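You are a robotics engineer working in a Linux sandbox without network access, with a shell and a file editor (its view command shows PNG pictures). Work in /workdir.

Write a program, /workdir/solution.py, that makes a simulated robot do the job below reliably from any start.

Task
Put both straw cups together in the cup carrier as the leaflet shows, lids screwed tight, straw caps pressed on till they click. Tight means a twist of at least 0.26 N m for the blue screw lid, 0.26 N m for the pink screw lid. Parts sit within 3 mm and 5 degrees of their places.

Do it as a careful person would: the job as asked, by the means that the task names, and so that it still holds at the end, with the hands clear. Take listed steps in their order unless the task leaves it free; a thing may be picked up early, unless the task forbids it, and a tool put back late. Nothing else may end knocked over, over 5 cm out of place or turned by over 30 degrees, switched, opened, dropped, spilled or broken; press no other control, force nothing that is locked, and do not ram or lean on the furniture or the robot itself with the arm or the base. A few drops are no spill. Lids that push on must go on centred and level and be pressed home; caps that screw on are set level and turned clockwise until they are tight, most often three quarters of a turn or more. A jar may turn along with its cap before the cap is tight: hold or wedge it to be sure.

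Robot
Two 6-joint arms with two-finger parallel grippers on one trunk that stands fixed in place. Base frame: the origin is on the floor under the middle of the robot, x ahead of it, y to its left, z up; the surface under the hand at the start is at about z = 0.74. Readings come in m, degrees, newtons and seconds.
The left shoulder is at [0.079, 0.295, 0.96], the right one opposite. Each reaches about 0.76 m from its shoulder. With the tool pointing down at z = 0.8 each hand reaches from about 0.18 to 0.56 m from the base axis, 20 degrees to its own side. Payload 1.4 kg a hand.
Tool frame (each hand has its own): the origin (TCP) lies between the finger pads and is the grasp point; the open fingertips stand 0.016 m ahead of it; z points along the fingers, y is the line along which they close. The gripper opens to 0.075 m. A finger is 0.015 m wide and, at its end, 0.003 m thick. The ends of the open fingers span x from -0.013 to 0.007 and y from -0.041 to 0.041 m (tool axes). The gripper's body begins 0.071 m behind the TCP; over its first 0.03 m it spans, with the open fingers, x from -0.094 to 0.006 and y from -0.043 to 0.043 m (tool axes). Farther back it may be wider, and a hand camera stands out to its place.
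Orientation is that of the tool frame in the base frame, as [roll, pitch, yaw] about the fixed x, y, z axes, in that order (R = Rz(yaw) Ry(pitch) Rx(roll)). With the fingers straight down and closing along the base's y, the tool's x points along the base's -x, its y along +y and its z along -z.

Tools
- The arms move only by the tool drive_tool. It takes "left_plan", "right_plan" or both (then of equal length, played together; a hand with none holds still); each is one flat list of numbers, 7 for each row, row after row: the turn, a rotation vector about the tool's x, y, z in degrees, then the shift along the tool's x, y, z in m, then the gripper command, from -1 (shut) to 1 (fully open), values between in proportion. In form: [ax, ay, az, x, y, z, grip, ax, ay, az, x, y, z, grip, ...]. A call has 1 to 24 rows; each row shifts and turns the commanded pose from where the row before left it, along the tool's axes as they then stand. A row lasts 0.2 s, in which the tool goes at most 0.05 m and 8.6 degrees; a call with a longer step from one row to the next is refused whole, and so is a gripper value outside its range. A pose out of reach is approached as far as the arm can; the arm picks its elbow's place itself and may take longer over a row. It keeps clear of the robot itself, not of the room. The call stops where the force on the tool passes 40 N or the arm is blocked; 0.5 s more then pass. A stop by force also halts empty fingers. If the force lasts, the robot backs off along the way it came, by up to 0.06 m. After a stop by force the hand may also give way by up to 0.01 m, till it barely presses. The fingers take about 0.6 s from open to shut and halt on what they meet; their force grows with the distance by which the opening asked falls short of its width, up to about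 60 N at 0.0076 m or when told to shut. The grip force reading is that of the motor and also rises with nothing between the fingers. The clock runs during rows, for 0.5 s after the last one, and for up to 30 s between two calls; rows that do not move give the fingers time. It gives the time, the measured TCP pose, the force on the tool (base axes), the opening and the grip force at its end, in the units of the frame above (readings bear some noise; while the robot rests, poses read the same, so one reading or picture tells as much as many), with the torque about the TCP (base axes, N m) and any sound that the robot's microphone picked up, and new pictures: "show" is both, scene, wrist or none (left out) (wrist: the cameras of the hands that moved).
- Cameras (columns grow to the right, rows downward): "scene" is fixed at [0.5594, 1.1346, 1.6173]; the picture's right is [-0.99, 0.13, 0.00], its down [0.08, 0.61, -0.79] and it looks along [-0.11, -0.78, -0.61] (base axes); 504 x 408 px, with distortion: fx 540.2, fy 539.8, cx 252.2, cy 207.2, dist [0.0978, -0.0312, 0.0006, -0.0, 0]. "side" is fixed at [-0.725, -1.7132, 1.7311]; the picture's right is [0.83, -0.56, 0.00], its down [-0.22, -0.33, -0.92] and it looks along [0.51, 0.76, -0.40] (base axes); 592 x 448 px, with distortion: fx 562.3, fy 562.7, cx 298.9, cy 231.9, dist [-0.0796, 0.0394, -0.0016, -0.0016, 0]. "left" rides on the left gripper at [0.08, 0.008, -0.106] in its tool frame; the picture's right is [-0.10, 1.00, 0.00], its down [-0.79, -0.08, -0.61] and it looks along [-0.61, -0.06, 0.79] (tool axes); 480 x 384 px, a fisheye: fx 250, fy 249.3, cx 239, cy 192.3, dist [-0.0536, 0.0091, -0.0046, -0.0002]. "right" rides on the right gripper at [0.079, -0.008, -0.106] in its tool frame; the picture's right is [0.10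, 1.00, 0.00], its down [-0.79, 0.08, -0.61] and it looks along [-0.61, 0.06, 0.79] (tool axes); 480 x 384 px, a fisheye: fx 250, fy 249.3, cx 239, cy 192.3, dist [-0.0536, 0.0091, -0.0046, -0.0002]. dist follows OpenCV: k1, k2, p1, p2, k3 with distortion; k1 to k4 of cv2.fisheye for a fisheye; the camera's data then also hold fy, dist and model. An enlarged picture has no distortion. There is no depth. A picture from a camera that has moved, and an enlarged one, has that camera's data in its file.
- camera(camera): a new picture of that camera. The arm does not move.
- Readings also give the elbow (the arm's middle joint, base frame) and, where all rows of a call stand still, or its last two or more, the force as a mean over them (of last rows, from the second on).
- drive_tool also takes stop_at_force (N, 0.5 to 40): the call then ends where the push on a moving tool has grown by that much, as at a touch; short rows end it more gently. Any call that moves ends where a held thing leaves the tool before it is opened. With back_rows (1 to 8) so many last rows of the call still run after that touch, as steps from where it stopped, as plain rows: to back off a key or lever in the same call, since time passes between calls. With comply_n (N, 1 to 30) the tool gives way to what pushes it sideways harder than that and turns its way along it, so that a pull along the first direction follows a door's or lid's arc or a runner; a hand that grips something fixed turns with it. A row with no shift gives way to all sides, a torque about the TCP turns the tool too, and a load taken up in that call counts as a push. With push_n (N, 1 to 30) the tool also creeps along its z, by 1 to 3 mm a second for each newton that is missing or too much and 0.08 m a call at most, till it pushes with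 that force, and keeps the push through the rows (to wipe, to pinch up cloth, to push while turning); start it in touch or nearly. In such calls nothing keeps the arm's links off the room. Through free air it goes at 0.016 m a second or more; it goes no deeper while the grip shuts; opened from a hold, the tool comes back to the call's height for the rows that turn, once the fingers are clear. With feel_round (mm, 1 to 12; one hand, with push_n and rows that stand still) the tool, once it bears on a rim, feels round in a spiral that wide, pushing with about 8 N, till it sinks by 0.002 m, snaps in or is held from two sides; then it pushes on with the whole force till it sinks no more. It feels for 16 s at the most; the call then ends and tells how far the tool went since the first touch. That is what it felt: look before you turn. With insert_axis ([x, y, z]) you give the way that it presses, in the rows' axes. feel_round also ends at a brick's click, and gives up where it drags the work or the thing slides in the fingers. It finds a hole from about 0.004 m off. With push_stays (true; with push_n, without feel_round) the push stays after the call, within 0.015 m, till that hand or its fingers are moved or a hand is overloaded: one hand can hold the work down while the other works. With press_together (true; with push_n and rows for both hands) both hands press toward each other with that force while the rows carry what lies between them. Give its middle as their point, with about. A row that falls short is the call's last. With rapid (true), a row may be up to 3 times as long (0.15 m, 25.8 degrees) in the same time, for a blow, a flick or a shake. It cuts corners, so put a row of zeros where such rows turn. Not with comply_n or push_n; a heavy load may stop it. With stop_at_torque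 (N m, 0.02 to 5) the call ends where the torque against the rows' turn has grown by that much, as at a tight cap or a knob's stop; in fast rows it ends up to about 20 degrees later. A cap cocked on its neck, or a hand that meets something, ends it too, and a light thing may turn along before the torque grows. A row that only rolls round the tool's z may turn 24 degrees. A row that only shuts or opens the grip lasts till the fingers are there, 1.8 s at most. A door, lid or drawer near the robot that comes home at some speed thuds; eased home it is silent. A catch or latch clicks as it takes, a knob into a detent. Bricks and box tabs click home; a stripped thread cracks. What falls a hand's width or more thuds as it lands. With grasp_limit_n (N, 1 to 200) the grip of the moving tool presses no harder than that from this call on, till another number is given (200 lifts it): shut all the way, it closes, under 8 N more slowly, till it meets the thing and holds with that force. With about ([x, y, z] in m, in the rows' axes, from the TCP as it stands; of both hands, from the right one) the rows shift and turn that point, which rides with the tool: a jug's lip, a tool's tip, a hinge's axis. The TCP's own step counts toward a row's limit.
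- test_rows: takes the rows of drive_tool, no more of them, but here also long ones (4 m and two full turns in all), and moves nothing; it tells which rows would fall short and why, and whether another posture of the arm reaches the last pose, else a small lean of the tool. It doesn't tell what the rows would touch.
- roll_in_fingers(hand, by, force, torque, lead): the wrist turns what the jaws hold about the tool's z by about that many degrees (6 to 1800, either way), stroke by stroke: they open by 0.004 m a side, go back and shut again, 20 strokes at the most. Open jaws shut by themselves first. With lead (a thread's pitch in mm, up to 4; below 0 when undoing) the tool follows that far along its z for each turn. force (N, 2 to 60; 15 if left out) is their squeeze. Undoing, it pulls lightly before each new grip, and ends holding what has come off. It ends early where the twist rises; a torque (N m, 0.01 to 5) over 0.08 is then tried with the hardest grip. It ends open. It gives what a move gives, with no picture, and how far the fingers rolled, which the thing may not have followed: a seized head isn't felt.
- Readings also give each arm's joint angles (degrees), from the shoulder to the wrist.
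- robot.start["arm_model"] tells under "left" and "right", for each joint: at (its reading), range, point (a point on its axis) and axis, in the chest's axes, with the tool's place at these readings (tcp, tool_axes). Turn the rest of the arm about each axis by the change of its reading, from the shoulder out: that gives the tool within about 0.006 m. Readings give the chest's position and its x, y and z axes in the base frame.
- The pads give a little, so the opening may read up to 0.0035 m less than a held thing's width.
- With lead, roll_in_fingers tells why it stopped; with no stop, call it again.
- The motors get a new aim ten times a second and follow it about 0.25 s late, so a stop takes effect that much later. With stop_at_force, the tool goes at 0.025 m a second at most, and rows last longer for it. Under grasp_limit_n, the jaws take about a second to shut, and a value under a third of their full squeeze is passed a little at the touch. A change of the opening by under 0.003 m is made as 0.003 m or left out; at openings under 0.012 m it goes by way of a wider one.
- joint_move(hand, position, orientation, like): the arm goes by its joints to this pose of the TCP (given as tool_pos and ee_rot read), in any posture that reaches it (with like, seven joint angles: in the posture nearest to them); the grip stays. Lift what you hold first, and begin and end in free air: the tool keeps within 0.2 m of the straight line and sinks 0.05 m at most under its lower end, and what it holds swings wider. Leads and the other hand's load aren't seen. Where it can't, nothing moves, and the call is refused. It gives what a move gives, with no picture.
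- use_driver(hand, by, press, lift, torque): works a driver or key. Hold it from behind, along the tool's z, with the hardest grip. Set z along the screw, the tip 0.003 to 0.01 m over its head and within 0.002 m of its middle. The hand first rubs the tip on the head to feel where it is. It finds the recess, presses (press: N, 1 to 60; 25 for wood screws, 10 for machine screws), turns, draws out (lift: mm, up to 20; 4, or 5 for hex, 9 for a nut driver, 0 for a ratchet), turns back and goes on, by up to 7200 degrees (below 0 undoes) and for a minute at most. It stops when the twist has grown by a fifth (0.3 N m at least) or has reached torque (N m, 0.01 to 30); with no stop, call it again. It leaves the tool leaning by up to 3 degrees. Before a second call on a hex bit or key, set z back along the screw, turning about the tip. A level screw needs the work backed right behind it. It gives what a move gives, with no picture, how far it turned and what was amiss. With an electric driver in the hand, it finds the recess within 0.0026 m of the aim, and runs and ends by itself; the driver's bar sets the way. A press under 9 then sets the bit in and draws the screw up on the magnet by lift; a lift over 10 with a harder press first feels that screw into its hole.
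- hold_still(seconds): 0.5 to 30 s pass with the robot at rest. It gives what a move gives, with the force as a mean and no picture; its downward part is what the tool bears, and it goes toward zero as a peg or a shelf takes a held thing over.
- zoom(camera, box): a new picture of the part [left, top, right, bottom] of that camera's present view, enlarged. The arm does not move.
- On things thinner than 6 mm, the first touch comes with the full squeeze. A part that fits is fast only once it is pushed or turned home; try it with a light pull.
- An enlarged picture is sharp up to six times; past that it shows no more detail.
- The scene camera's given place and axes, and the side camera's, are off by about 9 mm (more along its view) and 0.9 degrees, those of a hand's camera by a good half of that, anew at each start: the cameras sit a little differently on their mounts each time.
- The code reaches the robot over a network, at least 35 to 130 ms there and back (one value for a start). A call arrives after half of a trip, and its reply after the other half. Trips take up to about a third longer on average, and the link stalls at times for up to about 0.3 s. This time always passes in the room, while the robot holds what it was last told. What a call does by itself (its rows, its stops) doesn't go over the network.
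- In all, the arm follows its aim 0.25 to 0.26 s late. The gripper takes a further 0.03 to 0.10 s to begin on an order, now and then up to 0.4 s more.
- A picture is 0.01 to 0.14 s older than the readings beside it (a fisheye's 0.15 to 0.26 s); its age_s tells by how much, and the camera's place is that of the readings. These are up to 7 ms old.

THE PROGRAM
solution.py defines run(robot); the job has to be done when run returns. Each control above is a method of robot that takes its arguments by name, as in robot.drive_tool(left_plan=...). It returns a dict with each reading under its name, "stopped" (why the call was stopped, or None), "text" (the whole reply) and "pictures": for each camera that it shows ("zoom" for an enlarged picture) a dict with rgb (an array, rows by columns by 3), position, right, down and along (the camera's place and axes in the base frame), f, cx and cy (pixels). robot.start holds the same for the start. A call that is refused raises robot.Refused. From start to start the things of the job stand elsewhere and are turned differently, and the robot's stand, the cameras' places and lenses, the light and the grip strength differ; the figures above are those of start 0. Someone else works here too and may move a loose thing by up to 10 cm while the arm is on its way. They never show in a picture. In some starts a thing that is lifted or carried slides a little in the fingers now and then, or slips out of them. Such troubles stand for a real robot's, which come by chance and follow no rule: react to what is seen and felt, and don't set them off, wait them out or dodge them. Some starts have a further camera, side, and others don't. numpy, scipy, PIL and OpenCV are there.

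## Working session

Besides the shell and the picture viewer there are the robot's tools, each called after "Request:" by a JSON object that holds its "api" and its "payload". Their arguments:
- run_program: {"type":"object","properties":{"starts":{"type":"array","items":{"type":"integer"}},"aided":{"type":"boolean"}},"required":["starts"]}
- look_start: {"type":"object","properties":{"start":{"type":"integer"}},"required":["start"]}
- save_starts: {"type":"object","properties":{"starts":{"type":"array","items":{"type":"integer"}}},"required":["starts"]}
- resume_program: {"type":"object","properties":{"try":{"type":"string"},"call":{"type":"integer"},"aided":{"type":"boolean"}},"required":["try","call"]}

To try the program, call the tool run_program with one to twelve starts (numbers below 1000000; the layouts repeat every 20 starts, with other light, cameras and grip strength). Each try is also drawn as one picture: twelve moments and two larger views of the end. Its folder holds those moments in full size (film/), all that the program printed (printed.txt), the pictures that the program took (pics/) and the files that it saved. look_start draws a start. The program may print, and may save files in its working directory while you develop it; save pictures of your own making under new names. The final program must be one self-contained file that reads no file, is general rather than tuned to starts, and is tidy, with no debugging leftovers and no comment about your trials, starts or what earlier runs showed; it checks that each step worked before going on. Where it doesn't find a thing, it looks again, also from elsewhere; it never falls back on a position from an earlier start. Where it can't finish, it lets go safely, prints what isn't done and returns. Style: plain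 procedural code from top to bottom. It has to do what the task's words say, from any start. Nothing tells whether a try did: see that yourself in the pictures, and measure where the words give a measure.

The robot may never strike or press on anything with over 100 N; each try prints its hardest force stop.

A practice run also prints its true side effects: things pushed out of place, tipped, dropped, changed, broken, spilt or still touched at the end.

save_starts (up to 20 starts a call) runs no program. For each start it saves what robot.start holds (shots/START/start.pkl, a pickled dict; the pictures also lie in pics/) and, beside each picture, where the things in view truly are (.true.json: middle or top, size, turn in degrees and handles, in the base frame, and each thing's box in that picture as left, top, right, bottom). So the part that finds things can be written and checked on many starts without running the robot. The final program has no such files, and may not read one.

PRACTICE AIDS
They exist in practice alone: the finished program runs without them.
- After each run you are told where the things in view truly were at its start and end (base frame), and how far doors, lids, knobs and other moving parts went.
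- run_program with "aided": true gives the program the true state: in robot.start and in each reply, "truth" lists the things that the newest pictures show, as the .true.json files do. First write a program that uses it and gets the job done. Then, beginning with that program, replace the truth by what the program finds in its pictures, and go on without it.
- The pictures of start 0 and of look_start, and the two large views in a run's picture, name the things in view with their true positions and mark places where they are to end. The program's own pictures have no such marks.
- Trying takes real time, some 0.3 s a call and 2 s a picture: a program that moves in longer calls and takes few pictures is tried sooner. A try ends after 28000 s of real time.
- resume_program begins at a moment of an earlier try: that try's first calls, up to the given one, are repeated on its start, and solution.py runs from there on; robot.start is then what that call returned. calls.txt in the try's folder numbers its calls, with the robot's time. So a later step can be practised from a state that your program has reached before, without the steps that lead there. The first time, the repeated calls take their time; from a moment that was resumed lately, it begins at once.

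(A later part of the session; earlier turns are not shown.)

```bash
cd /workdir; cat src/c_motion.py src/d_look.py
```

```text
# ---------------------------------------------------------------- room for the arms

# The robot's own plate, and what lies beyond the work table: lowest and highest corners.
KEEP_OUT = np.array([[(-0.2, -0.5, 0.8), (0.175, 0.5, 0.895)], [(0.79, -1, 0.7), (1.2, 1, 0.9)],
                     [(0, 0.67, 0.7), (1.2, 1, 0.85)], [(0, -1, 0.7), (1.2, -0.67, 0.85)]])
BODY = np.array([(x, y, -86, 18) for x in (-77, -44, -11) for y in (-36, -12, 12, 36)]
                + [(-44, 0, z, 33) for z in (-115, -145)]
                + [(15, 0, -114, 14), (45, 0, -114, 12), (87, 0, -116, 23)]) / 1000
FINGER = np.array([(x, thick / 2, z, thick / 2)
                   for z, thick in ((14, 3), (7, 4), (0, 5), (-8, 7), (-16, 9), (-26, 15), (-38, 22), (-54, 28))
                   for x in np.linspace(7 - thick / 2, 0.87 * z - 18 + thick / 2, 4)]) / 1000


def placed(spheres, pose):
    return np.c_[spheres[:, :3] @ pose[1].T + pose[0], spheres[:, 3]]


def arm_spheres(hand, q, gap):
    """Spheres (x, y, z, radius) that fill the arm, and those that fill its fingers."""
    points, axes, tool = chain(hand, q)
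    links = np.vstack([np.linspace(points[2], points[3], 6), points[4], points[4] + 0.05 * axes[4]])
    finger = FINGER + [0, gap / 2, 0, 0]
    return (np.vstack([np.c_[links, np.full(len(links), 0.036)], placed(BODY, tool)]),
            placed(np.vstack([finger, finger * [1, -1, 1, 1]]), tool))


def load_spheres(hand):
    """Points all over what a hand holds, in its tool frame."""
    spheres, part = [], things.get(held_by(hand))
    if part is None:
        return np.zeros((0, 4))
    for radius, low, high in solids(part["kind"]):
        for z in np.linspace(low, high, 2 + int((high - low) / 0.015)):
            turns = np.linspace(0, 2 * np.pi, 12 if radius > 0.01 else 3, endpoint=False)
            spheres += [(radius * np.cos(turn), radius * np.sin(turn), z, 0) for turn in turns]
    return placed(np.array(spheres), part["in_hand"])


def boxes_of(named, boxes=()):
    """Things as rounded boxes: names, middles, axes, half sizes and radii."""
    boxes = list(boxes)
    for name, thing in named.items():
        p, R = thing["pose"]
        for solid in solids(thing["kind"]):
            radius, low, high = (solid[0], solid[1] * UP, solid[2] * UP) if len(solid) == 3 else (0, *solid)
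            boxes.append((name, p + R @ (low + high) / 2, R, (high - low) / 2, radius))
    return dict(zip(("names", "middle", "axes", "half", "radius"), map(np.array, zip(*boxes))))


def obstacles(hand, leave_out=(), parked=True):
    """All that a hand may hit: the surroundings, the things and the other arm, parked or as it is."""
    fixed = [("", (low + high) / 2, np.eye(3), (high - low) / 2, 0) for low, high in KEEP_OUT]
    world = boxes_of({name: thing for name, thing in things.items() if name not in leave_out and not carried(name)}, fixed)
    other = other_hand(hand)
    world["arm"] = arm_spheres(other, PARKED[other] if parked else joints_for(other, true_pose(other)), WIDE_OPEN)
    return world


def distances(spheres, world):
    """The distance of the spheres from each of the boxes."""
    beyond = np.maximum(abs((spheres[:, :3] - world["middle"][:, None]) @ world["axes"]) - world["half"][:, None], 0)
    across = np.maximum(np.hypot(beyond[..., 0], beyond[..., 1]) - world["radius"][:, None], 0)
    return (np.hypot(across, beyond[..., 2]) - spheres[:, 3]).min(1)


def spacing(spheres, others):
    """The distance of each of the spheres from the nearest of some others."""
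    return (cdist(spheres[:, :3], others[:, :3]) - others[:, 3]).min(1) - spheres[:, 3]


def clearance(hand, q, gap, world, touching=None, load=None):
    """How far the arm and its load keep from everything; the fingers may be at the things in touching."""
    body, fingers = arm_spheres(hand, q, gap)
    if load is not None:
        fingers = np.vstack([fingers, placed(load, tool_at(hand, q))])
    gaps = [distances(body, world).min(), (body[:, 2] - body[:, 3]).min() - TABLE]
    if touching is None:
        gaps += [distances(fingers, world).min(), (fingers[:, 2] - fingers[:, 3]).min() - TABLE]
    else:
        gaps.append(distances(fingers, world)[~np.isin(world["names"], touching)].min())
    own, other = np.vstack([body, fingers[::3]]), np.vstack([world["arm"][0], world["arm"][1][::3]])
    return min(*gaps, spacing(own, other).min())


def raised(hand, q, lift, back=0):
    """The joints for the tool so much higher and drawn back, tipped outward as far as the reach needs."""
    p, R = tool_at(hand, q)
    for tip in range(0, 60, 6):
        higher = joints_for(hand, (p + lift * UP - back * R[:, 2], rot(-np.radians(tip) * about("z", q[0])[:, 1]) @ R))
        if joint_room(higher) > min(3, joint_room(q) - 0.1):
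            return higher
    return q


def dense(corners, degrees=2.5):
    path = [corners[0]]
    for a, b in zip(corners, corners[1:]):
        path += list(np.linspace(a, b, 2 + int(abs(b - a).max() / degrees))[1:])


def route(hand, goal):
    """A path of joint angles to a pose, over whatever stands between."""
    start, end, gap = joints_for(hand, true_pose(hand)), joints_for(hand, goal), arms[hand]["gap"]
    world, load = obstacles(hand, parked=False), load_spheres(hand)
    ends = [(tool_at(hand, q)[0], clearance(hand, q, gap, world, load=load) - 0.003) for q in (start, end)]
    detours = [(lift, 0) for lift in (0, 0.04, 0.08, 0.13, 0.19)] + [(0, 0.09), (0.05, 0.09)]
    best, best_margin = None, -0.015
    for first, second in sorted(product(detours, detours), key=np.sum):
        path, margin = dense([start, raised(hand, start, *first), raised(hand, end, *second), end]), 1
        for q in path:
            wanted = min(0.03, *(room + 0.25 * np.linalg.norm((tool_at(hand, q)[0] - p)[:2]) for p, room in ends))
            margin = min(margin, clearance(hand, q, gap, world, load=load) - wanted)
            if margin <= best_margin:
                break
        else:
            best, best_margin = path, margin
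            if margin >= 0:
                break
    if best is None:
        raise Trouble(f"no free way for the {hand} hand")
    return best


# ---------------------------------------------------------------- moving
# Each joint is a spring with friction. Its command is set ahead of the wanted angle by the lag
# that friction causes, and by the deflection that gives a wanted force.

STIFFNESS = np.radians([80, 80, 80, 10, 10, 10])
FRICTION = np.array([0.3, 0.89, 0.51, 0.45, 0.44, 0.43])
FRICTION_ONSET = np.array([0.15, 0.05, 0.07, 0.11, 0.11, 0.08])
SAG = np.array([0, -0.24, 0, -0.07, 0, 0])
WIDE_OPEN = 0.075
PARKED = {hand: np.array([40.0 * SIDE[hand], -5, 100, 70, 0, 0]) for hand in HANDS}


def other_hand(hand):
    return HANDS[1 - HANDS.index(hand)]


def held_by(hand):
    return next((name for name, thing in things.items() if thing["held"] == hand), None)


def joints_read(reply, hand):
    turn = Rotation.from_euler("xyz", reply[hand + "_ee_rot"], degrees=True)
    return joints_for(hand, (np.array(reply[hand + "_tool_pos"]), turn.as_matrix()))


def note(reply):
    heard.append(reply.get("heard") or "")
    for hand, arm in arms.items():
        q = joints_read(reply, hand)
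        arm.update(q=q, travel=arm["travel"] + abs(q - arm["q"]), gap=reply[hand + "_finger_gap"],
                   force=np.array(reply[hand + "_ft_force"]), torque=np.array(reply[hand + "_torque"]))


def send(robot, aims, still=1, **options):
    """Command each hand through its list of joint angles."""
    plans, count = {}, max(map(len, aims.values())) + still
    for hand, path in aims.items():
        arm, rows = arms[hand], []
        for aim in path:
            step = twist_between(tool_at(hand, arm["aim"]), tool_at(hand, aim))
            pose = tool_at(hand, arm["aim"])
            parts = 1 + int(max(np.degrees(np.linalg.norm(step[:3])) / 8.5, np.linalg.norm(step[3:]) / 0.049))
            for _ in range(parts):
                rows.append([*np.degrees(step[:3] @ pose[1]) / parts, *step[3:] @ pose[1] / parts, arm["grip"]])
                pose = twisted(pose, step / parts)
            arm["aim"] = aim
        plans[hand], count = rows, max(count, len(rows) + still)
    for hand, rows in plans.items():
        rows += [[0] * 6 + [arms[hand]["grip"]]] * (count - len(rows))
    for i in range(0, count, 24):
        reply = robot.drive_tool(**{hand + "_plan": np.ravel(rows[i:i + 24]).tolist() for hand, rows in plans.items()},
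                                 **options)
        note(reply)
        if reply["stopped"]:
            for hand in aims:
                arms[hand].update(aim=arms[hand]["q"] + SAG, lag=np.zeros(6))
            raise Trouble(reply["stopped"])


def paced(hand, path, speed):
    """Points on a path of joint angles, one for each row, with a gentle start and end."""
    poses = [tool_at(hand, q) for q in path]
    steps = np.array([twist_between(a, b) for a, b in zip(poses, poses[1:])])
    rows = np.maximum(np.degrees(np.linalg.norm(steps[:, :3], axis=1)) / 7.5, np.linalg.norm(steps[:, 3:], axis=1) / speed / 0.2)
    along = np.r_[0, np.cumsum(rows + 1e-9)]
    count = int(along[-1] + 2.3) if along[-1] > 0.5 else 1
    pace = np.cumsum(np.minimum(1, 0.4 * np.minimum(np.arange(1, count + 1), np.arange(count, 0, -1))))
    return np.array([np.interp(pace / pace[-1] * along[-1], along, column) for column in np.transpose(path)]).T


def deflection(hand, q, force, twist=0):
    """How far the command must lie ahead for the fingers to push down with a force and to twist clockwise."""
    push = -force * UP
    return jacobian(hand, q).T @ np.r_[np.cross(PINCH * tool_at(hand, q)[1][:, 2], push) - twist * UP, push] / STIFFNESS


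def follow(robot, paths, speed=0.22, still=1, force=0):
    """Move along paths of joint angles, which are meant as those of an arm without errors."""
    aims = {}
    for hand, path in paths.items():
        arm, aims[hand] = arms[hand], []
        before = arm["q"]
        for point in paced(hand, path, speed):
            q = true_joints(hand, tool_at(hand, point))
            arm["lag"] = arm["lag"] + (np.sign(q - before) * FRICTION - arm["lag"]) * (1 - np.exp(-abs(q - before) / FRICTION_ONSET))
            aims[hand].append(np.clip(q + arm["lag"] + SAG + deflection(hand, q, force), JOINT_LOW, JOINT_HIGH))
            before = q
    send(robot, aims, still)


def settle_lag(hand, start):
    """After a free move, bring the believed command into line with where the arm has got to."""
    arm = arms[hand]
    trust = np.exp(-abs(arm["q"] - start) / 1.5)
    seen = np.clip(arm["aim"] - arm["q"] - SAG, -1.2 * FRICTION, 1.2 * FRICTION)
    arm["lag"] = trust * seen + (1 - trust) * arm["lag"]
    arm["aim"] = arm["q"] + arm["lag"] + SAG


def line(hand, goal):
    start = true_pose(hand)
    twist = twist_between(start, goal)
    count = 2 + int(np.linalg.norm(twist[3:]) / 0.01 + np.linalg.norm(twist[:3]) / 0.05)
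    path = [joints_for(hand, twisted(start, share * twist)) for share in np.linspace(0, 1, count)]
    if min(map(joint_room, path[1:])) < -1:
        raise Trouble(f"out of the {hand} hand's reach")
    return path


def move_freely(robot, paths, speed=0.22, still=1):
    starts = {hand: arms[hand]["q"] for hand in paths}
    follow(robot, paths, speed, still)
    for hand, start in starts.items():
        settle_lag(hand, start)


def move(robot, hand, goal, speed=0.1, still=1):
    """Move straight to a pose through free air."""
    move_freely(robot, {hand: line(hand, goal)}, speed, still)


def rise(robot, hand, lift):
    """Take the tool up, tipping it if the reach needs that."""
    q = joints_for(hand, true_pose(hand))
    path = [raised(hand, q, share * lift) for share in np.linspace(0, 1, 2 + int(lift / 0.01))]
    move_freely(robot, {hand: path}, 0.08)


def turn_joints(robot, hand, turns):
    """Turn some joints by a little, and leave the others stuck where they are."""
    arm = arms[hand]
    lag = np.where(turns == 0, arm["lag"], np.sign(turns) * FRICTION)
    rows = 1 + int(abs(turns).max() / 0.6)
    send(robot, {hand: np.linspace(arm["aim"], arm["aim"] + turns + 0.8 * (lag - arm["lag"]), rows + 1)[1:]})
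    arm["lag"] = lag


def travel(robot, hand, goal):
    """Go to a pose over the things on the table; a hand that is watching makes room first."""
    arms[hand]["watching"] = False
    if arms[other_hand(hand)]["watching"]:
        park(robot, other_hand(hand))
    move_freely(robot, {hand: route(hand, goal)}, still=2)


def park(robot, hand):
    parked = tool_at(hand, PARKED[hand])
    if np.linalg.norm(true_pose(hand)[0] - parked[0]) > 0.04:
        travel(robot, hand, parked)


def set_gap(robot, hand, gap, rows=3):
    arms[hand]["grip"] = float(np.clip(2 * gap / WIDE_OPEN - 1, -1, 1))
    send(robot, {hand: []}, rows)


def shut(robot, hand, force):
    arms[hand]["grip"] = -1.0
    send(robot, {hand: []}, 5, grasp_limit_n=force)


def press(robot, hand, force, pose=None, rows=4, still=2):
    """Change the push on something that holds the tool at a pose."""
    arm = arms[hand]
    q = arm["q"] if pose is None else true_joints(hand, pose)
    arm["lag"] = np.zeros(6)
    send(robot, {hand: np.linspace(arm["aim"], q + SAG + deflection(hand, q, force), rows + 1)[1:]}, still)


def unload(robot, hand, pose=None):
    press(robot, hand, 0, pose, 3, 1)
    arms[hand]["lag"] = np.clip(arms[hand]["aim"] - arms[hand]["q"] - SAG, -FRICTION, FRICTION)


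# ---------------------------------------------------------------- keeping the map up to date
# Each thing has a pose with a covariance ("doubt") and may rest "on" another, be "held" by a
# hand or be "lost". A held part's pose in the hand is as uncertain as it is "loose". A part that
# is "home" has only its play, in millimetres; a straw can also sway about the hole in its lid.
# One camera can't tell how far off a slender part is, so both hands look at those.

PLAY = {"bumper": 0.55, "cup": 0.25, "basket": 0.9, "lid": 0.2, "straw": 0.6, "cap": 0.3}
STRAW_PIVOT = 0.079
SLENDER = ("straw", "cap")


def doubt_of(turn, shift, axes=np.eye(3)):
    """A covariance from spreads in degrees about, and millimetres along, some axes."""
    spread = np.kron(np.eye(2), axes) * np.r_[np.radians(turn), np.array(shift) / 1000]
    return spread @ spread.T


def upright(thing):
    return thing["pose"][1][2, 2] > 0.7


def freedom(thing, shift, turn=0.3):
    """The covariance of a thing that may have slid by so many millimetres on what bears it."""
    kind = thing["kind"]
    lean = 0.8 if kind == "straw" and thing["on"] == "stand" else 0
    if kind in PROFILE and upright(thing):
        turn = 0
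    return doubt_of([lean, lean, turn], [shift, shift, 0.1])


def stack_under(name):
    """The names of a thing and of all that bears it."""
    return [name] + stack_under(things[name]["on"]) if name else []


def lost(name):
    return any(things[other]["lost"] for other in stack_under(name))


def carried(name):
    return any(things[other]["held"] for other in stack_under(name))


def known(hand=""):
    """The things whose place is known; of carried ones, only that in this hand."""
    return {name: thing for name, thing in things.items() if not lost(name) and (thing["held"] == hand or not carried(name))}


def put(name, pose):
    """Give a thing a new pose; what it bears goes along."""
    change = compose(pose, inverse(things[name]["pose"]))
    if things[name]["kind"] in PROFILE:
        change = pose[0] - things[name]["pose"][0], np.eye(3)
    for other, thing in things.items():
        if name in stack_under(other)[1:]:
            thing["pose"] = compose(change, thing["pose"])
    things[name]["pose"] = pose


def jostled(name, shift=1.5):
    """Allow for a push on all that stands together with a thing."""
    for other, thing in things.items():
        if stack_under(other)[-1] == stack_under(name)[-1]:
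            sway = 1.5 * shift * (thing["kind"] == "straw" and thing["home"] and other in stack_under(name))
            thing["doubt"] = thing["doubt"] + freedom(thing, shift, shift) + doubt_of([sway, sway, 0], [0] * 3)


def take_view(robot, hand, spots=()):
    """The hand camera's picture once the arm is at rest, with enlargements of spots given as (point, radius)."""
    arm = arms[hand]
    for _ in range(3):
        pictures = [robot.camera(camera=hand)["pictures"][hand]]
        place, axes = compose(tool_at(hand, arm["q"]), nominal_mount(hand))
        if angle(pictures[0]["along"], axes[:, 2]) < 0.3 and np.linalg.norm(pictures[0]["position"] - place) < 0.0016:
            break
        send(robot, {hand: []})
    camera = compose(true_pose(hand), arm["mount"])
    height, width = pictures[0]["rgb"].shape[:2]
    for point, radius in spots:
        u, v = pixels(pictures[0], camera, point)[0]
        half = np.clip(pictures[0]["f"] * radius / np.linalg.norm(point - camera[0]), 40, 110)
        box = [int(np.clip(value, 0, limit)) for value, limit in
               ((u - half, width), (v - half, height), (u + half, width), (v + half, height))]
        if min(box[2] - box[0], box[3] - box[1]) > 45:
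            pictures.append(robot.zoom(camera=hand, box=box)["pictures"]["zoom"])
    return view_of(hand, pictures)


def view_of(hand, pictures):
    arm, other = arms[hand], other_hand(hand)
    body, fingers = arm_spheres(other, joints_for(other, true_pose(other)), arms[other]["gap"])
    spheres = np.vstack([body + [0, 0, 0, 0.004], fingers + [0, 0, 0, 0.0015]])
    read = tool_at(hand, arm["q"])
    return dict(hand=hand, posture=posture(hand, arm["q"]), read=read, gap=arm["gap"], raw=pictures,
                other=spheres[np.linalg.norm(spheres[:, :3] - read[0], axis=1) < 0.3])


def made_ready(views):
    """Prepare the views' pictures and set their tool poses as expected. Returns those poses' covariance."""
    twists, doubt = errors_at([view["posture"] for view in views])
    for view, twist in zip(views, twists):
        if "pictures" not in view:
            view["pictures"] = [prepare(picture, view["hand"], view["gap"]) for picture in view["raw"]]
        view["mount"] = arms[view["hand"]]["mount"]
        view["tool"] = view["expected"] = twisted(view["read"], twist)
    return doubt + np.kron(np.eye(len(views)), doubt_of([0.25] * 3, [1.2] * 3))


def fixes_from(views, doubt, after):
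    """What a fit, with these covariances before and after, tells of each arm's error."""
    fixes = []
    for i, view in enumerate(views):
        own = np.s_[6 * i:6 * i + 6, 6 * i:6 * i + 6]
        information = np.linalg.inv(after[own]) - np.linalg.inv(doubt[own])
        surprise = np.linalg.solve(doubt[own], twist_between(view["expected"], view["tool"]))
        fixes.append(dict(view["posture"], information=information,
                          evidence=information @ twist_between(view["read"], view["tool"]) + surprise))
    return fixes


def trial_item(views, name, slide=0, turn=0):
    """A copy of a thing to be fitted; a held one may have slid or turned between the fingers."""
    item, view, both = dict(things[name], name=name), views[0], len(views) > 1
    kind = item["kind"]
    if item["home"] and not item["held"]:
        doubt = freedom(item, PLAY[kind]) + doubt_of([0] * 3, UP * (kind == "lid"))
        if kind == "straw":
            doubt[:2, :2] = item["doubt"][:2, :2] + np.radians(0.6 if both else 0.1) ** 2 * np.eye(2)
        return dict(item, tied=True, doubt=doubt, pivot=STRAW_PIVOT * (kind == "straw"))
    if not item["held"]:
        return dict(item, doubt=item["doubt"] + freedom(item, 0.3, 0.1))
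    (p, R), turned, loose = item["in_hand"], about("y", turn), max(item["loose"], 0.5 * both)
    item["pose"] = compose(view["tool"], (PINCH * UP + turned @ (p - slide * R[:, 2] - PINCH * UP), turned @ R))
    axis, jaws = item["pose"][1][:, 2], view["tool"][1][:, 1]
    blind = unit(pivot_of(item) - compose(view["tool"], view["mount"])[0]) * (kind in SLENDER and not both)
    across = block_diag(np.eye(3) - np.outer(axis, axis), np.eye(3) - np.outer(blind, blind))
    turns, shifts = ([0.15, 0.5 * both, 0.15], [0.6, 0.08, 0.6]) if kind == "cap" else ([0.4, 1.5, 0.4], [0.6, 0.3, 0.6])
    item["doubt"] = loose ** 2 * across @ doubt_of(turns, shifts, view["tool"][1]) @ across
    if kind == "bumper":
        item["squeeze"] = np.eye(3) - np.outer(jaws, jaws) * max(0, 1 - view["gap"] / WIDTH["bumper"])
    return item


def find_in_hand(view, name):
    """Try several ways in which a held part may have slipped, and keep the one that fits best."""
    doubt, best, others = made_ready([view]), None, list(known().values())
    slips = [(slide, 0) for slide in (0, 0.005, 0.011, -0.005)]
    slips += [(0, turn) for turn in (5, -5, 13, -13, 25, -25) if things[name]["kind"] != "cap"]
    for slide, turn in slips:
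        item = trial_item([view], name, slide, turn)
        fit([dict(view)], doubt, [item], 7, others)
        if best is None or merit(item) > merit(best) + 0.08:
            best = item
        if support(best) > 0.75:
            break
    trace("   in hand", name, round(support(best), 2), best["shown"], slide, turn)
    if support(best) > 0.3:
        things[name]["in_hand"] = compose(inverse(view["tool"]), best["pose"])


def find_nearby(view, name, others):
    """Seek a thing a little way from where it was. Returns whether it is there."""
    thing = things[name]
    item = dict(thing, doubt=thing["doubt"] + freedom(thing, 6, 3))
    fit([dict(view, expected=view["tool"])], doubt_of([0.1] * 3, [0.5] * 3), [item], 16, others)
    if support(item) < 0.5 or item["shown"][0] < 20:
        return False
    put(name, item["pose"])
    jostled(name, 2)
    return True


def take_in(views):
    """Correct the map and the arms' errors from views, and mark as lost what is clearly not where it was.

    What the first view's hand holds is fitted too. Returns the names of the things that are seen.
    """
    present, held = known(views[0]["hand"]), held_by(views[0]["hand"])
    blockers = [present.pop("leaflet")] if "leaflet" in present else []
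    names = sorted(present, key=lambda name: len(stack_under(name)))
    for name in names:
        if things[name]["home"] and not things[name]["held"]:
            things[name]["pose"] = home_pose(name)
    if held and things[held]["loose"] > 1:
        find_in_hand(views[0], held)
    missing, widest, seen = {}, 7, []
    for _ in range(4):
        doubt = made_ready(views)
        items = [trial_item(views, name) for name in names if not set(stack_under(name)) & set(missing)]
        if not items:
            return seen
        after = fit(views, doubt, items, widest, blockers)
        poor = [item for item in items if item["shown"].sum() >= 24 and support(item) < 0.3 and not item.get("tied")]
        fitting, shown = (sum(item[key] for item in items) for key in ("fitting", "shown"))
        if poor and widest == 7 and (fitting < 0.4 * shown).any():
            widest = 16
            continue
        for item in poor:
            others = blockers + [other for other in items if other is not item]
            if item["held"] or not find_nearby(views[item["shown"].argmax()], item["name"], others):
                missing[item["name"]] = item
        if not poor:
            break
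    trace("   missing", {name: (item["shown"], round(support(item), 2)) for name, item in missing.items()}) if missing else 0
    learn(fixes_from(views, doubt, after))
    for i, item in enumerate(items, len(views)):
        name, shown = item["name"], item["shown"].sum() >= 10 and support(item) >= 0.3
        seen += [name] * bool(shown)
        if shown and item["held"]:
            things[name].update(pose=item["pose"], in_hand=compose(inverse(views[0]["tool"]), item["pose"]), loose=0.05)
        elif shown or "carrier" in stack_under(name) and (item.get("tied") or not item["on"]):
            put(name, item["pose"])
            things[name]["doubt"] = after[6 * i:6 * i + 6, 6 * i:6 * i + 6]
    for name, item in missing.items():
        if seen and item["shown"].sum() >= 40 and support(item) < 0.17 and not item["on"] and not item["held"]:
            things[name]["lost"] = True
    return seen


def look(robot, hand, *spots):
    """Take a hand's view into the map, and the other's if that is watching. Returns the names of the things seen."""
    hands = [hand] + [other_hand(hand)] * arms[other_hand(hand)]["watching"]
    return take_in([take_view(robot, each, spots) for each in hands])
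```

```bash
cd /workdir; cat src/e_find.py src/f_plan.py
```

```text
# ---------------------------------------------------------------- finding things

WANTED = {"carrier": ("carrier", "white"), "stand": ("stand", "wood"), "leaflet": ("leaflet", "white"),
          **{f"{colour} {kind}": (kind, "white" if kind == "basket" else colour) for colour in COLOURS for kind in PROFILE}}
BASE = {f"{colour} {kind}": f"{colour} {base}" if base else "carrier" for colour in COLOURS
        for kind, base in zip(PROFILE, (None, "bumper", "cup", "cup", "lid", "straw"))}
WORK_AREA = (np.array([0.18, -0.64]), np.array([0.85, 0.64]))
LYING_LEAN = {"basket": 3.7, "straw": 1.4}
LEAFLET_LEAN = 60
STRAW_HOLE = np.array([0.03, 0, 0.005])
# Where the left hand first looks from, the right one opposite: x, y, z, tip outward, turn.
SURVEY = [(0.34, 0.39, 0.975, 0, 0), (0.48, 0.37, 0.99, 15, 0), (0.47, 0.14, 0.99, 15, 0),
          (0.35, 0.13, 0.98, 0, 0), (0.36, 0.17, 0.95, 10, -75)]
SEARCH_SPOTS = [np.array([x, y, TABLE]) for x in (0.28, 0.46, 0.64) for y in (-0.5, -0.25, 0, 0.25, 0.5)]


def resting(kind, spot, heading=0, tip=0):
    """The pose of a round part on the table, tipped by 0, 90 or 180 degrees toward a heading."""
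    radii, heights = np.transpose(PROFILE[kind]) / 1000
    R = about("z", heading) @ about("y", tip - (tip == 90) * LYING_LEAN.get(kind, 0))
    lowest = (heights * R[2, 2] - radii * np.hypot(*R[:2, 2])).min()
    return np.array([*(spot[:2] - R[:2, 2] * heights[-1] / 2), TABLE - lowest]), R


def patches(view, colour, height):
    """The patches of a colour as they would lie at a height: middle, area and heading of each."""
    picture, camera = view["pictures"][0], compose(view["tool"], view["mount"])
    if colour not in picture:
        tone = tones(picture["image"])[..., CHANNEL[colour]]
        if colour == "white":
            tone = cv2.morphologyEx(tone, cv2.MORPH_TOPHAT, np.ones((13, 13)))
        picture[colour] = []
        for level in (0.35, 0.6, 0.9):
            mask = cv2.morphologyEx(((tone > level) & picture["free"]).view(np.uint8), cv2.MORPH_CLOSE, np.ones((5, 5)))
            outlines = cv2.findContours(mask, cv2.RETR_LIST, cv2.CHAIN_APPROX_SIMPLE)[0]
            picture[colour] += [outline[:, 0] for outline in outlines if cv2.contourArea(outline) > 20]
    for outline in picture[colour]:
        points = on_level(picture, camera, outline, TABLE + height)[:, :2]
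        m = cv2.moments(cv2.convexHull(1000 * points.astype(np.float32)))
        spot = np.array([m["m10"], m["m01"]]) / max(m["m00"], 1) / 1000
        slant = np.linalg.norm(spot - camera[0][:2]) / (camera[0][2] - TABLE - height)
        if slant < 1.6 and (spot > WORK_AREA[0]).all() and (spot < WORK_AREA[1]).all():
            yield spot, m["m00"], np.degrees(np.arctan2(2 * m["mu11"], m["mu20"] - m["mu02"])) / 2, slant


def guesses(view, kind, colour, tips):
    """Poses that a thing may have, going by the patches of colour in a view."""
    if kind == "carrier":
        for label, side in zip(COLOURS, (-1, 1)):
            for spot, area, heading, _ in patches(view, label, CARRIER[2] / 1000):
                for R in (about("z", heading), about("z", heading + 180)) if 300 < area < 1000 else ():
                    yield np.r_[spot, TABLE] - R @ [side * POCKET[0] / 1000, np.mean(LABEL[1:]) / 1000, 0], R
    elif kind == "leaflet":
        R = about("z", -90) @ about("x", LEAFLET_LEAN)
        for label, across in zip(COLOURS, LEAFLET_DISC):
            disc = R @ [across / 1000, LEAFLET_DISC[2] / 1000, 0]
            for spot, area, _, _ in patches(view, label, disc[2]):
                if 1000 < area < 5000 and spot[0] > 0.55:
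                    yield np.r_[spot - disc[:2], TABLE], R
    elif kind == "stand":
        for spot, area, heading, _ in patches(view, colour, STAND[2] / 2000):
            if 5000 < area < 18000:
                R = about("z", heading)
                yield np.r_[spot, TABLE], R @ about("z", 180 * (R[:, 0] @ things["stand"]["pose"][1][:, 0] < 0))
    else:
        width, length = 2 * max(PROFILE[kind])[0], PROFILE[kind][-1][1]
        for tip in tips:
            for spot, area, heading, slant in patches(view, colour, (width if tip == 90 else length) / 2000):
                if tip == 90 and 0.4 < area / (width * length * np.hypot(1, slant)) < 1.7:
                    for turn in range(0, 360, 180 if length > 1.5 * width else 60):
                        yield resting(kind, spot, heading + turn, tip)
                elif tip != 90 and kind != "straw" and 0.45 < area / (0.79 * width ** 2 + width * length * slant) < 1.5:
                    yield resting(kind, spot, 0, tip)
        for spot, area, _, _ in patches(view, colour, length / 1000) if kind in ("cup", "basket") and 0 in tips else ():
            if 0.3 < area / (0.79 * width ** 2) < 1.4:
                yield resting(kind, spot)


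def perches(name):
    """What a part may rest on other than the table, and its poses there."""
    kind, base = things[name]["kind"], BASE.get(name)
    if kind == "straw" and not lost("stand"):
        for side in (-1, 1):
            yield "stand", (compose(things["stand"]["pose"], (STRAW_HOLE * [side, 1, 1], np.eye(3)))[0], np.eye(3))
    if "in_hand" in things[name] and not lost(base):
        for lift in (0, ENTRY[kind] / 2, ENTRY[kind]):
            yield base, shifted(seat_of(name), lift * UP)


def overlaps(item):
    """Whether an item on the table stands where a known thing does."""
    spot = np.r_[middle(item), 0.004][None]
    return not item["on"] and any(distances(spot, boxes_of({name: thing})).min() < 0 for name, thing in known().items())


def search(views, name, tips=(0,)):
    """Fit a thing wherever the views suggest it. Returns the fitted items that hold up."""
    made_ready(views)
    (kind, colour), tried, found = WANTED[name], [], []
    axis, others = 2 if kind in PROFILE else 0, list(known(views[0]["hand"]).values())
    for on, pose in [*perches(name), *((None, pose) for view in views for pose in guesses(view, kind, colour, tips))]:
        item = dict(kind=kind, colour=colour, pose=pose, on=on, pivot=PROFILE[kind][-1][1] / 2000 if axis else 0)
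        if overlaps(item) or not on and any(np.linalg.norm(pose[0] - p) < 0.012 and angle(pose[1][:, axis], R[:, axis]) < 25
                                            for p, R in tried):
            continue
        item["doubt"] = freedom(item, 1.5 if on else 12, 20) + (on == BASE.get(name, "")) * doubt_of([4, 4, 0], [2, 2, 4])
        near = sorted(views, key=lambda view: -in_sight(view, item))
        tried.append(pose)
        for count in (1, 4)[:len(views)]:
            item.update(pose=pose, views=[dict(view) for view in near[:count]])
            fit(item["views"], made_ready(item["views"]), [item], 5 if on == "stand" else 12, others)
            if support(item) < 0.3 or overlaps(item):
                break
        else:
            found.append(dict(item, name=name))
        tried.append(item["pose"])
    return found


def in_sight(view, thing):
    """A measure of how well a view shows a thing."""
    camera, picture = compose(view["tool"], view["mount"]), view["pictures"][0]
    points = edges_of(thing, camera[0])[0][::4]
    u, v = np.clip(pixels(picture, camera, points), 0, np.array(picture["free"].shape[::-1]) - 1).astype(int).T
    clear = picture["free"][v, u] & ~hidden(points, camera[0], known().values())
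    return clear.sum() / max(1, len(clear)) / np.linalg.norm(middle(thing) - camera[0])


def merit(item):
    """How well an item fits; those on the neighbouring tables count for less."""
    return item["fitting"].sum() / (item["shown"].sum() + 40) - 4 * max(0, abs(item["pose"][0][1]) - 0.57)


def anchor(views):
    """Find the carrier with each hand, which ties both to one map. Returns whether that worked."""
    best = []
    for hand in HANDS:
        found = [item for view in views if view["hand"] == hand for item in search([view], "carrier")]
        best.append(max(found, key=merit, default=None))
        if best[-1] is None or merit(best[-1]) < 0.45:
            return False
    things["carrier"].update(pose=best[0]["pose"], lost=False, doubt=freedom(best[0], 0.1, 0.1))
    for item in best:
        view = item["views"][0]
        tool = compose(things["carrier"]["pose"], compose(inverse(item["pose"]), view["tool"]))
        doubt = made_ready([view])
        view["tool"] = tool
        learn(fixes_from([view], doubt, fit([view], doubt, [dict(things["carrier"])], 5)))
    return True


def refit(views, widest):
    """Fit all known things and the views together, and learn the arms' errors anew from that."""
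    made_ready(views)
    for view in views:
        view["expected"] = view["read"]
    postures, present = [view["posture"] for view in views], known().values()
    items = [dict(thing, doubt=freedom(thing, 40, 10)) for thing in present]
    doubt = covariance(postures, postures)
    information = np.linalg.inv(fit(views, doubt, items, widest))
    information[:len(doubt), :len(doubt)] -= np.linalg.inv(doubt + 1e-12 * np.eye(len(doubt)))
    blocks = [information[i:i + 6, i:i + 6] for i in range(0, len(information), 6)]
    errors.clear()
    learn([dict(view["posture"], information=block, evidence=block @ twist_between(view["read"], view["tool"]))
           for view, block in zip(views, blocks)])
    for thing, item, block in zip(present, items, blocks[len(views):]):
        thing.update(pose=item["pose"], doubt=np.linalg.inv(block) + freedom(thing, 1, 0.5))


def identify(views, names, tips=None):
    """Put into the map those of some lost things that the views show, the surest first."""
    found = []
    for name in names:
        found += search(views, name, tips or ((90,) if things[name]["kind"] == "cap" else (0,)))
    for item in sorted(found, key=lambda item: -merit(item) - 0.06 * (upright(item) and item["kind"] != "cap")):
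        name = item["name"]
        trace("   cand", name, item["on"], item["pose"][0], item["pose"][1][:, 2], round(merit(item), 2), item["shown"])
        if things[name]["lost"] and merit(item) > 0.4 and not overlaps(item):
            put(name, item["pose"])
            things[name].update(on=item["on"], lost=False, home=False, sought=False, pivot=0, doubt=freedom(item, 3, 5))
            jostled(name)


def survey(robot):
    """Look over the table with both hands and make the map."""
    for name, (kind, colour) in WANTED.items():
        things[name] = dict(kind=kind, colour=colour, pose=(np.array([0.45, 0, 0]), np.eye(3)), doubt=np.zeros((6, 6)),
                            on=None, held=None, lost=True, home=False, turned=0, pressed=0)
    views = [view_of(hand, [robot.start["pictures"][hand]]) for hand in HANDS]
    for offset in (0, -0.03, 0.02):
        for x, y, z, tip, turn in SURVEY:
            goals = {hand: (np.array([x + offset, y * SIDE[hand], z + abs(offset)]),
                            about("z", turn * SIDE[hand]) @ about("y", -tip) @ FINGERS_DOWN) for hand in HANDS}
            move_freely(robot, {hand: dense([arms[hand]["q"], joints_for(hand, goals[hand])]) for hand in HANDS}, still=2)
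            views += [take_view(robot, hand) for hand in HANDS]
        for hand in HANDS:
            calibrate_camera(hand, [view["raw"][0] for view in views if view["hand"] == hand], WIDE_OPEN)
        if anchor(views):
            break
    else:
        raise Trouble("the carrier is nowhere to be seen")
    refit(views, 12)
    for kinds in (("leaflet", "stand", "cup", "bumper", "lid"), ("leaflet", "stand", *PROFILE)):
        identify(views, [name for name, thing in things.items() if thing["lost"] and thing["kind"] in kinds])
        refit(views, 7)


def outlooks(hand, spot, world):
    """Tool poses that give a close view of a spot: for each, what speaks against it, the pose and the camera's place."""
    others = [thing for thing in known().values() if np.linalg.norm(middle(thing) - spot) > 0.01]
    load, out = load_spheres(hand), spot - arm_base(hand)
    for tip, turn, distance in product((0, 15, 30, 42, 55), (0, -20, 20, -40, 40, -80, 80), (0.19, 0.23, 0.28, 0.34, 0.41)):
        R = about("z", np.degrees(np.arctan2(out[1], out[0])) + turn) @ about("y", -tip) @ FINGERS_DOWN
        eye = spot - distance * R @ about("y", -13)[:, 2]
        pose = eye - R @ arms[hand]["mount"][0], R
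        cost, (q,) = joint_strain(hand, [pose])
        if cost < np.inf and pose[0][2] > TABLE + 0.16 and clearance(hand, q, arms[hand]["gap"], world, load=load) > 0.025:
            yield cost + 40 * distance + 6 * hidden(spot[None], eye, others)[0] + abs(q - arms[hand]["q"]).max() / 60, pose, eye


def outlook(spot):
    """The hand and the tool pose that give the best close view of a spot."""
    hands = [hand for hand in HANDS if held_by(hand)] or HANDS
    options = [(cost, hand, pose) for hand in hands for cost, pose, _ in outlooks(hand, spot, obstacles(hand))]
    return min(options, key=lambda option: option[0], default=(0, None, None))[1:]


def stand_by(robot, name):
    """Have the idle hand watch a held part over its seat from another side."""
    holder, seat, options = things[name]["held"], seat_of(name), []
    hand, spot = other_hand(holder), point_on(seat, PROFILE[things[name]["kind"]][-1][1] / 1000)
    world, drop = obstacles(hand, parked=False), np.r_[seat[0] - held_pose(name)[0], 0]
    world["arm"] = [np.vstack([spheres, spheres + drop]) + [0, 0, 0, 0.015] for spheres in world["arm"]]
    first_sight = unit(spot - compose(true_pose(holder), arms[holder]["mount"])[0])
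    for cost, pose, eye in outlooks(hand, spot, world):
        cost += 12 * (unit(spot - eye) @ first_sight) ** 2 + ((angle(eye - spot, UP) - 58) / 12) ** 2
        options.append((cost + 10 * behind_spheres(spot[None], eye, world["arm"][0])[0], pose))
    if options:
        travel(robot, hand, min(options, key=lambda option: option[0])[1])
        arms[hand]["watching"] = True
    trace("stand by", hand, len(options), *[(round(min(o[0] for o in options), 1), round(np.linalg.norm(e - spot), 2), round(angle(e - spot, UP)), round(angle(spot - e, first_sight))) for e in [compose(true_pose(hand), arms[hand]["mount"])[0]] if options])


def find(robot, name):
    """Look for a thing, first where it was and then all over the table, until a close view shows it."""
    thing = things[name]
    spots = sorted(SEARCH_SPOTS, key=lambda spot: np.linalg.norm(spot - middle(thing)))
    if middle(thing)[2] > TABLE:
        spots.insert(0, middle(thing))
    for _ in range(len(spots)):
        spot = spots.pop(0)
        hand, pose = outlook(spot)
        if hand:
            park(robot, other_hand(hand))
            travel(robot, hand, pose)
            thing["lost"] = True
            view = take_view(robot, hand, [(spot, EXTENT[thing["kind"]] + 0.025)])
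            take_in([view])
            identify([view], [name], (0, 90, 180))
        if not thing["lost"]:
            if np.linalg.norm(middle(thing) - spot) < 0.02:
                return
            spots.insert(0, middle(thing))
    raise Trouble(f"the {name} is nowhere to be seen")


# ---------------------------------------------------------------- choosing grips
# A part is pinched across its axis at some height, a little ahead of the TCP. Tilt is the angle
# between the fingers and that axis, spin the turn about it. A lying cap that can't be reached so
# is pinched askew, and laid down elsewhere.

Grip = namedtuple("Grip", "hand height tilt skew", defaults=[0])

PINCH = 0.009
PINCH_HEIGHT = {"bumper": 0.025, "cup": 0.066, "basket": 0.075, "lid": 0.012, "straw": 0.1262, "cap": 0.015}
WIDTH = {"bumper": 0.059, "cup": 0.052, "basket": 0.047, "lid": 0.058, "straw": 0.008, "cap": 0.018}
# How high a part's foot sits over that of the part it goes on, and how far above that it meets the opening.
SEAT = {"bumper": 0.005, "cup": 0.004, "basket": 0.0244, "lid": 0.082, "straw": -0.054, "cap": 0.1145}
ENTRY = {"bumper": 0.0116, "cup": 0.028, "basket": 0.0696, "lid": 0.0215, "straw": 0.084, "cap": 0.0155}
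HOVER = 0.04
# A cup is held at these heights from its lid's foot, by a hand that comes down from higher up.
HOLD_HEIGHTS = (-0.039, -0.031, -0.023, -0.017)
HOLD_TILTS = (-75, -67, -60, -52, -45, -38)
HOLD_HOVER = 0.075
SHORT_STROKE = 10
TILTS = range(-180, 180, 5)
SKEW_COST = {0: 0, 90: 3, 30: 8, 60: 8, 120: 8, 150: 8}


def seat_of(name):
    """The pose in which a part is to be set on its base."""
    kind, (p, R) = things[name]["kind"], things[BASE[name]]["pose"]
    if kind == "cap":
        return point_on((p, R), SEAT[kind]), R
    if kind == "bumper":
        across = POCKET[0] * (-1 if things[name]["colour"] == "blue" else 1)
        p = p + R @ [across / 1000, POCKET[1] / 1000, 0]
    return p + SEAT[kind] * UP, np.eye(3)


def home_pose(name):
    """The pose of a part that is home: a lid may be high on its thread, and a straw keeps its lean."""
    p, R = seat_of(name)
    if things[name]["kind"] == "straw":
        R = things[name]["pose"][1]
        p = p + STRAW_PIVOT * (UP - R[:, 2])
    return p + thread_left(name) * UP, R


def mouth_of(name):
    """The pose in which a part meets its opening; for a cap that is on, that in which it rests on an upright straw."""
    if things[name]["on"]:
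        return shifted(seat_of(BASE[name]), (SEAT["cap"] + PROUD["cap"]) * UP)
    seat = seat_of(name)
    return point_on(seat, ENTRY[things[name]["kind"]]), seat[1]


def way_out(kind, base):
    """How far a part must be lifted to be clear of what it rests on."""
    return ENTRY[kind] + 0.015 if base not in (None, "stand") else 0.05 if base else 0.03


def axis_frame(R):
    """A round part's orientation with a spin that depends on its axis alone."""
    if R[2, 2] > 0.7:
        return swing(UP, R[:, 2])
    if R[2, 2] < -0.7:
        return swing(-UP, R[:, 2]) @ about("y", 180)
    return about("z", np.degrees(np.arctan2(R[1, 2], R[0, 2]))) @ about("y", angle(R[:, 2], UP))


def grasp_pose(pose, grip, spin):
    """The tool pose for a grip on a part, with the fingertips kept off the table."""
    R = about("z", grip.skew) @ axis_frame(pose[1]) @ about("z", spin) @ about("y", -grip.tilt) @ FINGERS_DOWN
    p = point_on(pose, grip.height) - PINCH * R[:, 2]
    return p + max(0, TABLE + 0.001 - p[2] - 0.0155 * R[2, 2] + 0.006 * abs(R[2, 0])) * UP, R


def opening(kind, skew=0):
    return min(WIDE_OPEN, WIDTH[kind] + (0.027 if skew else 0.018))


def joint_strain(hand, poses):
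    """The joints for some tool poses, and what speaks against them; infinite where they can't be had."""
    joints, room = [], 90
    for pose in poses:
        joints.append(joints_for(hand, pose))
        room = min(room, joint_room(joints[-1]))
        if room < 3:
            return np.inf, joints
    return max(0, 14 - room) ** 2 / 25 + (joints[0][4] / 45) ** 2 + (joints[0][5] / 100) ** 2, joints


def crowding(hand, joints, gap, world, touching):
    free = 1000 * min(clearance(hand, q, gap, world, touching) for q in joints)
    return max(0, 24 - free) ** 2 / 40 if free > 3 else np.inf


def grips_at(name, pose, base, grips):
    """For each of the grips that can hold a part at a pose on a base, and over it: the least cost and its spin."""
    kind, touching, best = things[name]["kind"], [name] + stack_under(base), {}
    others = [thing for other, thing in known().items() if other not in touching]
    worlds = {hand: obstacles(hand, [name]) for hand in HANDS}
    lifts = np.array([0, 1, 0.5]) * max(HOVER, way_out(kind, base))
    watched = point_on(pose, ENTRY[kind] if base else PINCH_HEIGHT[kind])
    for grip in grips:
        hand, options = grip.hand, []
        for spin in range(-180, 180, 15 if abs(pose[1][2, 2]) > 0.7 else 180):
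            tool = grasp_pose(pose, grip, spin)
            if tool[1][2, 2] < 0.4:
                options.append((*joint_strain(hand, [shifted(tool, lift * UP) for lift in lifts]), spin, tool))
        for cost, joints, spin, tool in sorted(options, key=lambda option: option[0]):
            if cost >= best.get(grip, [np.inf])[0]:
                break
            if joints[0][2] < 60:
                cost += max(0, 44 - true_joints(hand, tool)[2]) ** 2 / 12
            eye = compose(shifted(tool, lifts[1] * UP), arms[hand]["mount"])[0]
            cost += crowding(hand, joints, opening(kind, grip.skew), worlds[hand], touching)
            cost += 6 * hidden(watched[None], eye, others)[0] + ((angle(tool[1][:, 2], -UP) - 10) / 35) ** 2
            if cost < best.get(grip, [np.inf])[0]:
                best[grip] = cost, spin
    return best


def best_transfer(here, there):
    """The cost of the cheapest grip that serves at two places, and that grip; infinite if there is none."""
    return min([(here[grip][0] + there[grip][0] + SKEW_COST[grip.skew], grip) for grip in here if grip in there],
               default=(np.inf, None))


def free_spots(name):
    """Roomy places on the table within easy reach, the best first."""
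    world = obstacles("left", [name])
    spots = np.array([(x, y) for x in np.arange(0.27, 0.6, 0.025) for y in np.arange(-0.45, 0.46, 0.025)])
    room = np.array([distances(np.array([[*spot, TABLE + 0.01, 0], [*spot, TABLE + 0.09, 0]]), world).min() for spot in spots])
    near = np.linalg.norm(spots - things[name]["pose"][0][:2], axis=1)
    merit = np.minimum(room, 0.11) - 0.15 * np.hypot(spots[:, 0] - 0.38, 0.5 * spots[:, 1]) - 0.05 * near
    chosen = []
    for i in np.argsort(-merit):
        if room[i] > 0.03 + max(WIDTH[things[name]["kind"]], PROFILE[things[name]["kind"]][-1][1] / 1000) / 2:
            if all(np.linalg.norm(spots[i] - other) > 0.09 for other in chosen):
                chosen.append(spots[i])
    return chosen[:8]


def plan_move(name):
    """The grip and spin with which to pick a part, and where to lay it down first if that grip can't take it home."""
    part = things[name]
    kind, pose = part["kind"], part["pose"]
    height = PINCH_HEIGHT[kind]
    if pose[1][2, 2] < -0.7:
        height = min(height, PROFILE[kind][-1][1] / 1000 - 0.018)
    grips = [Grip(hand, height, tilt) for hand in HANDS for tilt in TILTS]
    here, home = grips_at(name, pose, part["on"], grips), grips_at(name, seat_of(name), BASE[name], grips)
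    (cost, grip), relay = best_transfer(here, home), None
    if cost > 12:
        if kind == "cap" and abs(pose[1][2, 2]) < 0.7:
            here.update(grips_at(name, pose, part["on"], [g._replace(skew=skew) for g in grips for skew in SKEW_COST if skew]))
        grips = sorted(here, key=lambda g: here[g][0] + SKEW_COST[g.skew])[:25] + list(home)
        rests = [] if upright(part) else [(heading, 90) for heading in range(0, 360, 30)]
        rests += [(0, 0)] * (kind not in SLENDER)
        for spot in free_spots(name):
            for rest in rests:
                place = resting(kind, spot, *rest)
                there = grips_at(name, place, None, set(grips))
                first, candidate = best_transfer(here, there)
                total = first + 6 + min(40, best_transfer(there, home)[0])
                if total < cost:
                    cost, grip, relay = total, candidate, place
            if relay and cost < 14 + here[grip][0] + SKEW_COST[grip.skew]:
                break
    if cost == np.inf:
        raise Trouble("no hand can move it")
    trace("plan", name, round(cost, 1), grip, here[grip][1], relay and relay[0])
    return grip, here[grip][1], relay


def stations(name, grips, hover):
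    """Where a hand can come down on a lid or its cup: for each grip and spin, the room, the strain and the arm's spheres."""
    hand, found = grips[0].hand, {}
    world, touching = obstacles(hand), [f"{things[name]['colour']} {kind}" for kind in ("bumper", "cup", "basket", "lid")]
    for grip, spin in product(grips, range(0, 360, 10)):
        tool = grasp_pose(things[name]["pose"], grip, spin)
        cost, joints = joint_strain(hand, [shifted(tool, lift * UP) for lift in (0, hover / 2, hover)])
        if cost < np.inf and joint_room(joints[0]) > 4:
            room = min(clearance(hand, q, WIDE_OPEN, world, touching) for q in joints)
            if room > 0.002:
                shapes = [arm_spheres(hand, q, WIDE_OPEN) for q in joints[::2]]
                found[grip, spin] = room, cost, np.array([np.vstack([body[4:], fingers[::3]]) for body, fingers in shapes])
    return found


def plan_stroke(name):
    """The grip for a long stroke that turns a lid, and its first and last spin."""
    options = []
    for grip in (Grip(hand, PINCH_HEIGHT["lid"], tilt) for hand in HANDS for tilt in range(0, 50, 10)):
        free, length = stations(name, [grip], HOVER), 0
        for spin in range(720, 0, -10):
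            room, cost, _ = free.get((grip, spin % 360), (0, 0, None))
            length = length + 10 if room > 0.01 and cost < 5 else 0
            options.append((min(length, 200) - abs(grip.tilt - 10) + length / 100, grip, spin + length - 10, spin))
    _, grip, first, last = max(options)
    if first - last < 30:
        raise Trouble("no hand can turn it")
    return grip, first, last


def plan_tightening(name):
    """The grips and spins for one hand to hold a cup and for the other to give its lid a short stroke, if there is room."""
    options = []
    for holder in HANDS:
        holds = stations(name, [Grip(holder, *way) for way in product(HOLD_HEIGHTS, HOLD_TILTS)], HOLD_HOVER)
        turns = stations(name, [Grip(other_hand(holder), PINCH_HEIGHT["lid"], tilt) for tilt in range(-45, 70, 10)], HOVER)
        spheres = np.reshape([turn[2] for turn in turns.values()], (-1, 4))
        for hold, (room, cost, own) in holds.items() if turns else ():
            gaps = spacing(spheres, own[0]).reshape(len(turns), -1).min(1)
            rooms = {turn: min(room, gap, turns[turn][0], 0.02) for turn, gap in zip(turns, gaps) if gap > 0.002}
            for grip, spin in rooms:
                least = min(rooms.get((grip, (spin - back) % 360), 0) for back in range(0, SHORT_STROKE + 1, 10))
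                strain = cost + turns[grip, spin][1] + abs(grip.tilt - 15) / 15
                options += [(least - strain / 3000, least, *hold, grip, spin)] if least > 0.006 else []
    trace("tightening", max(options, default=None))
    return max(options, default=())[2:]
```

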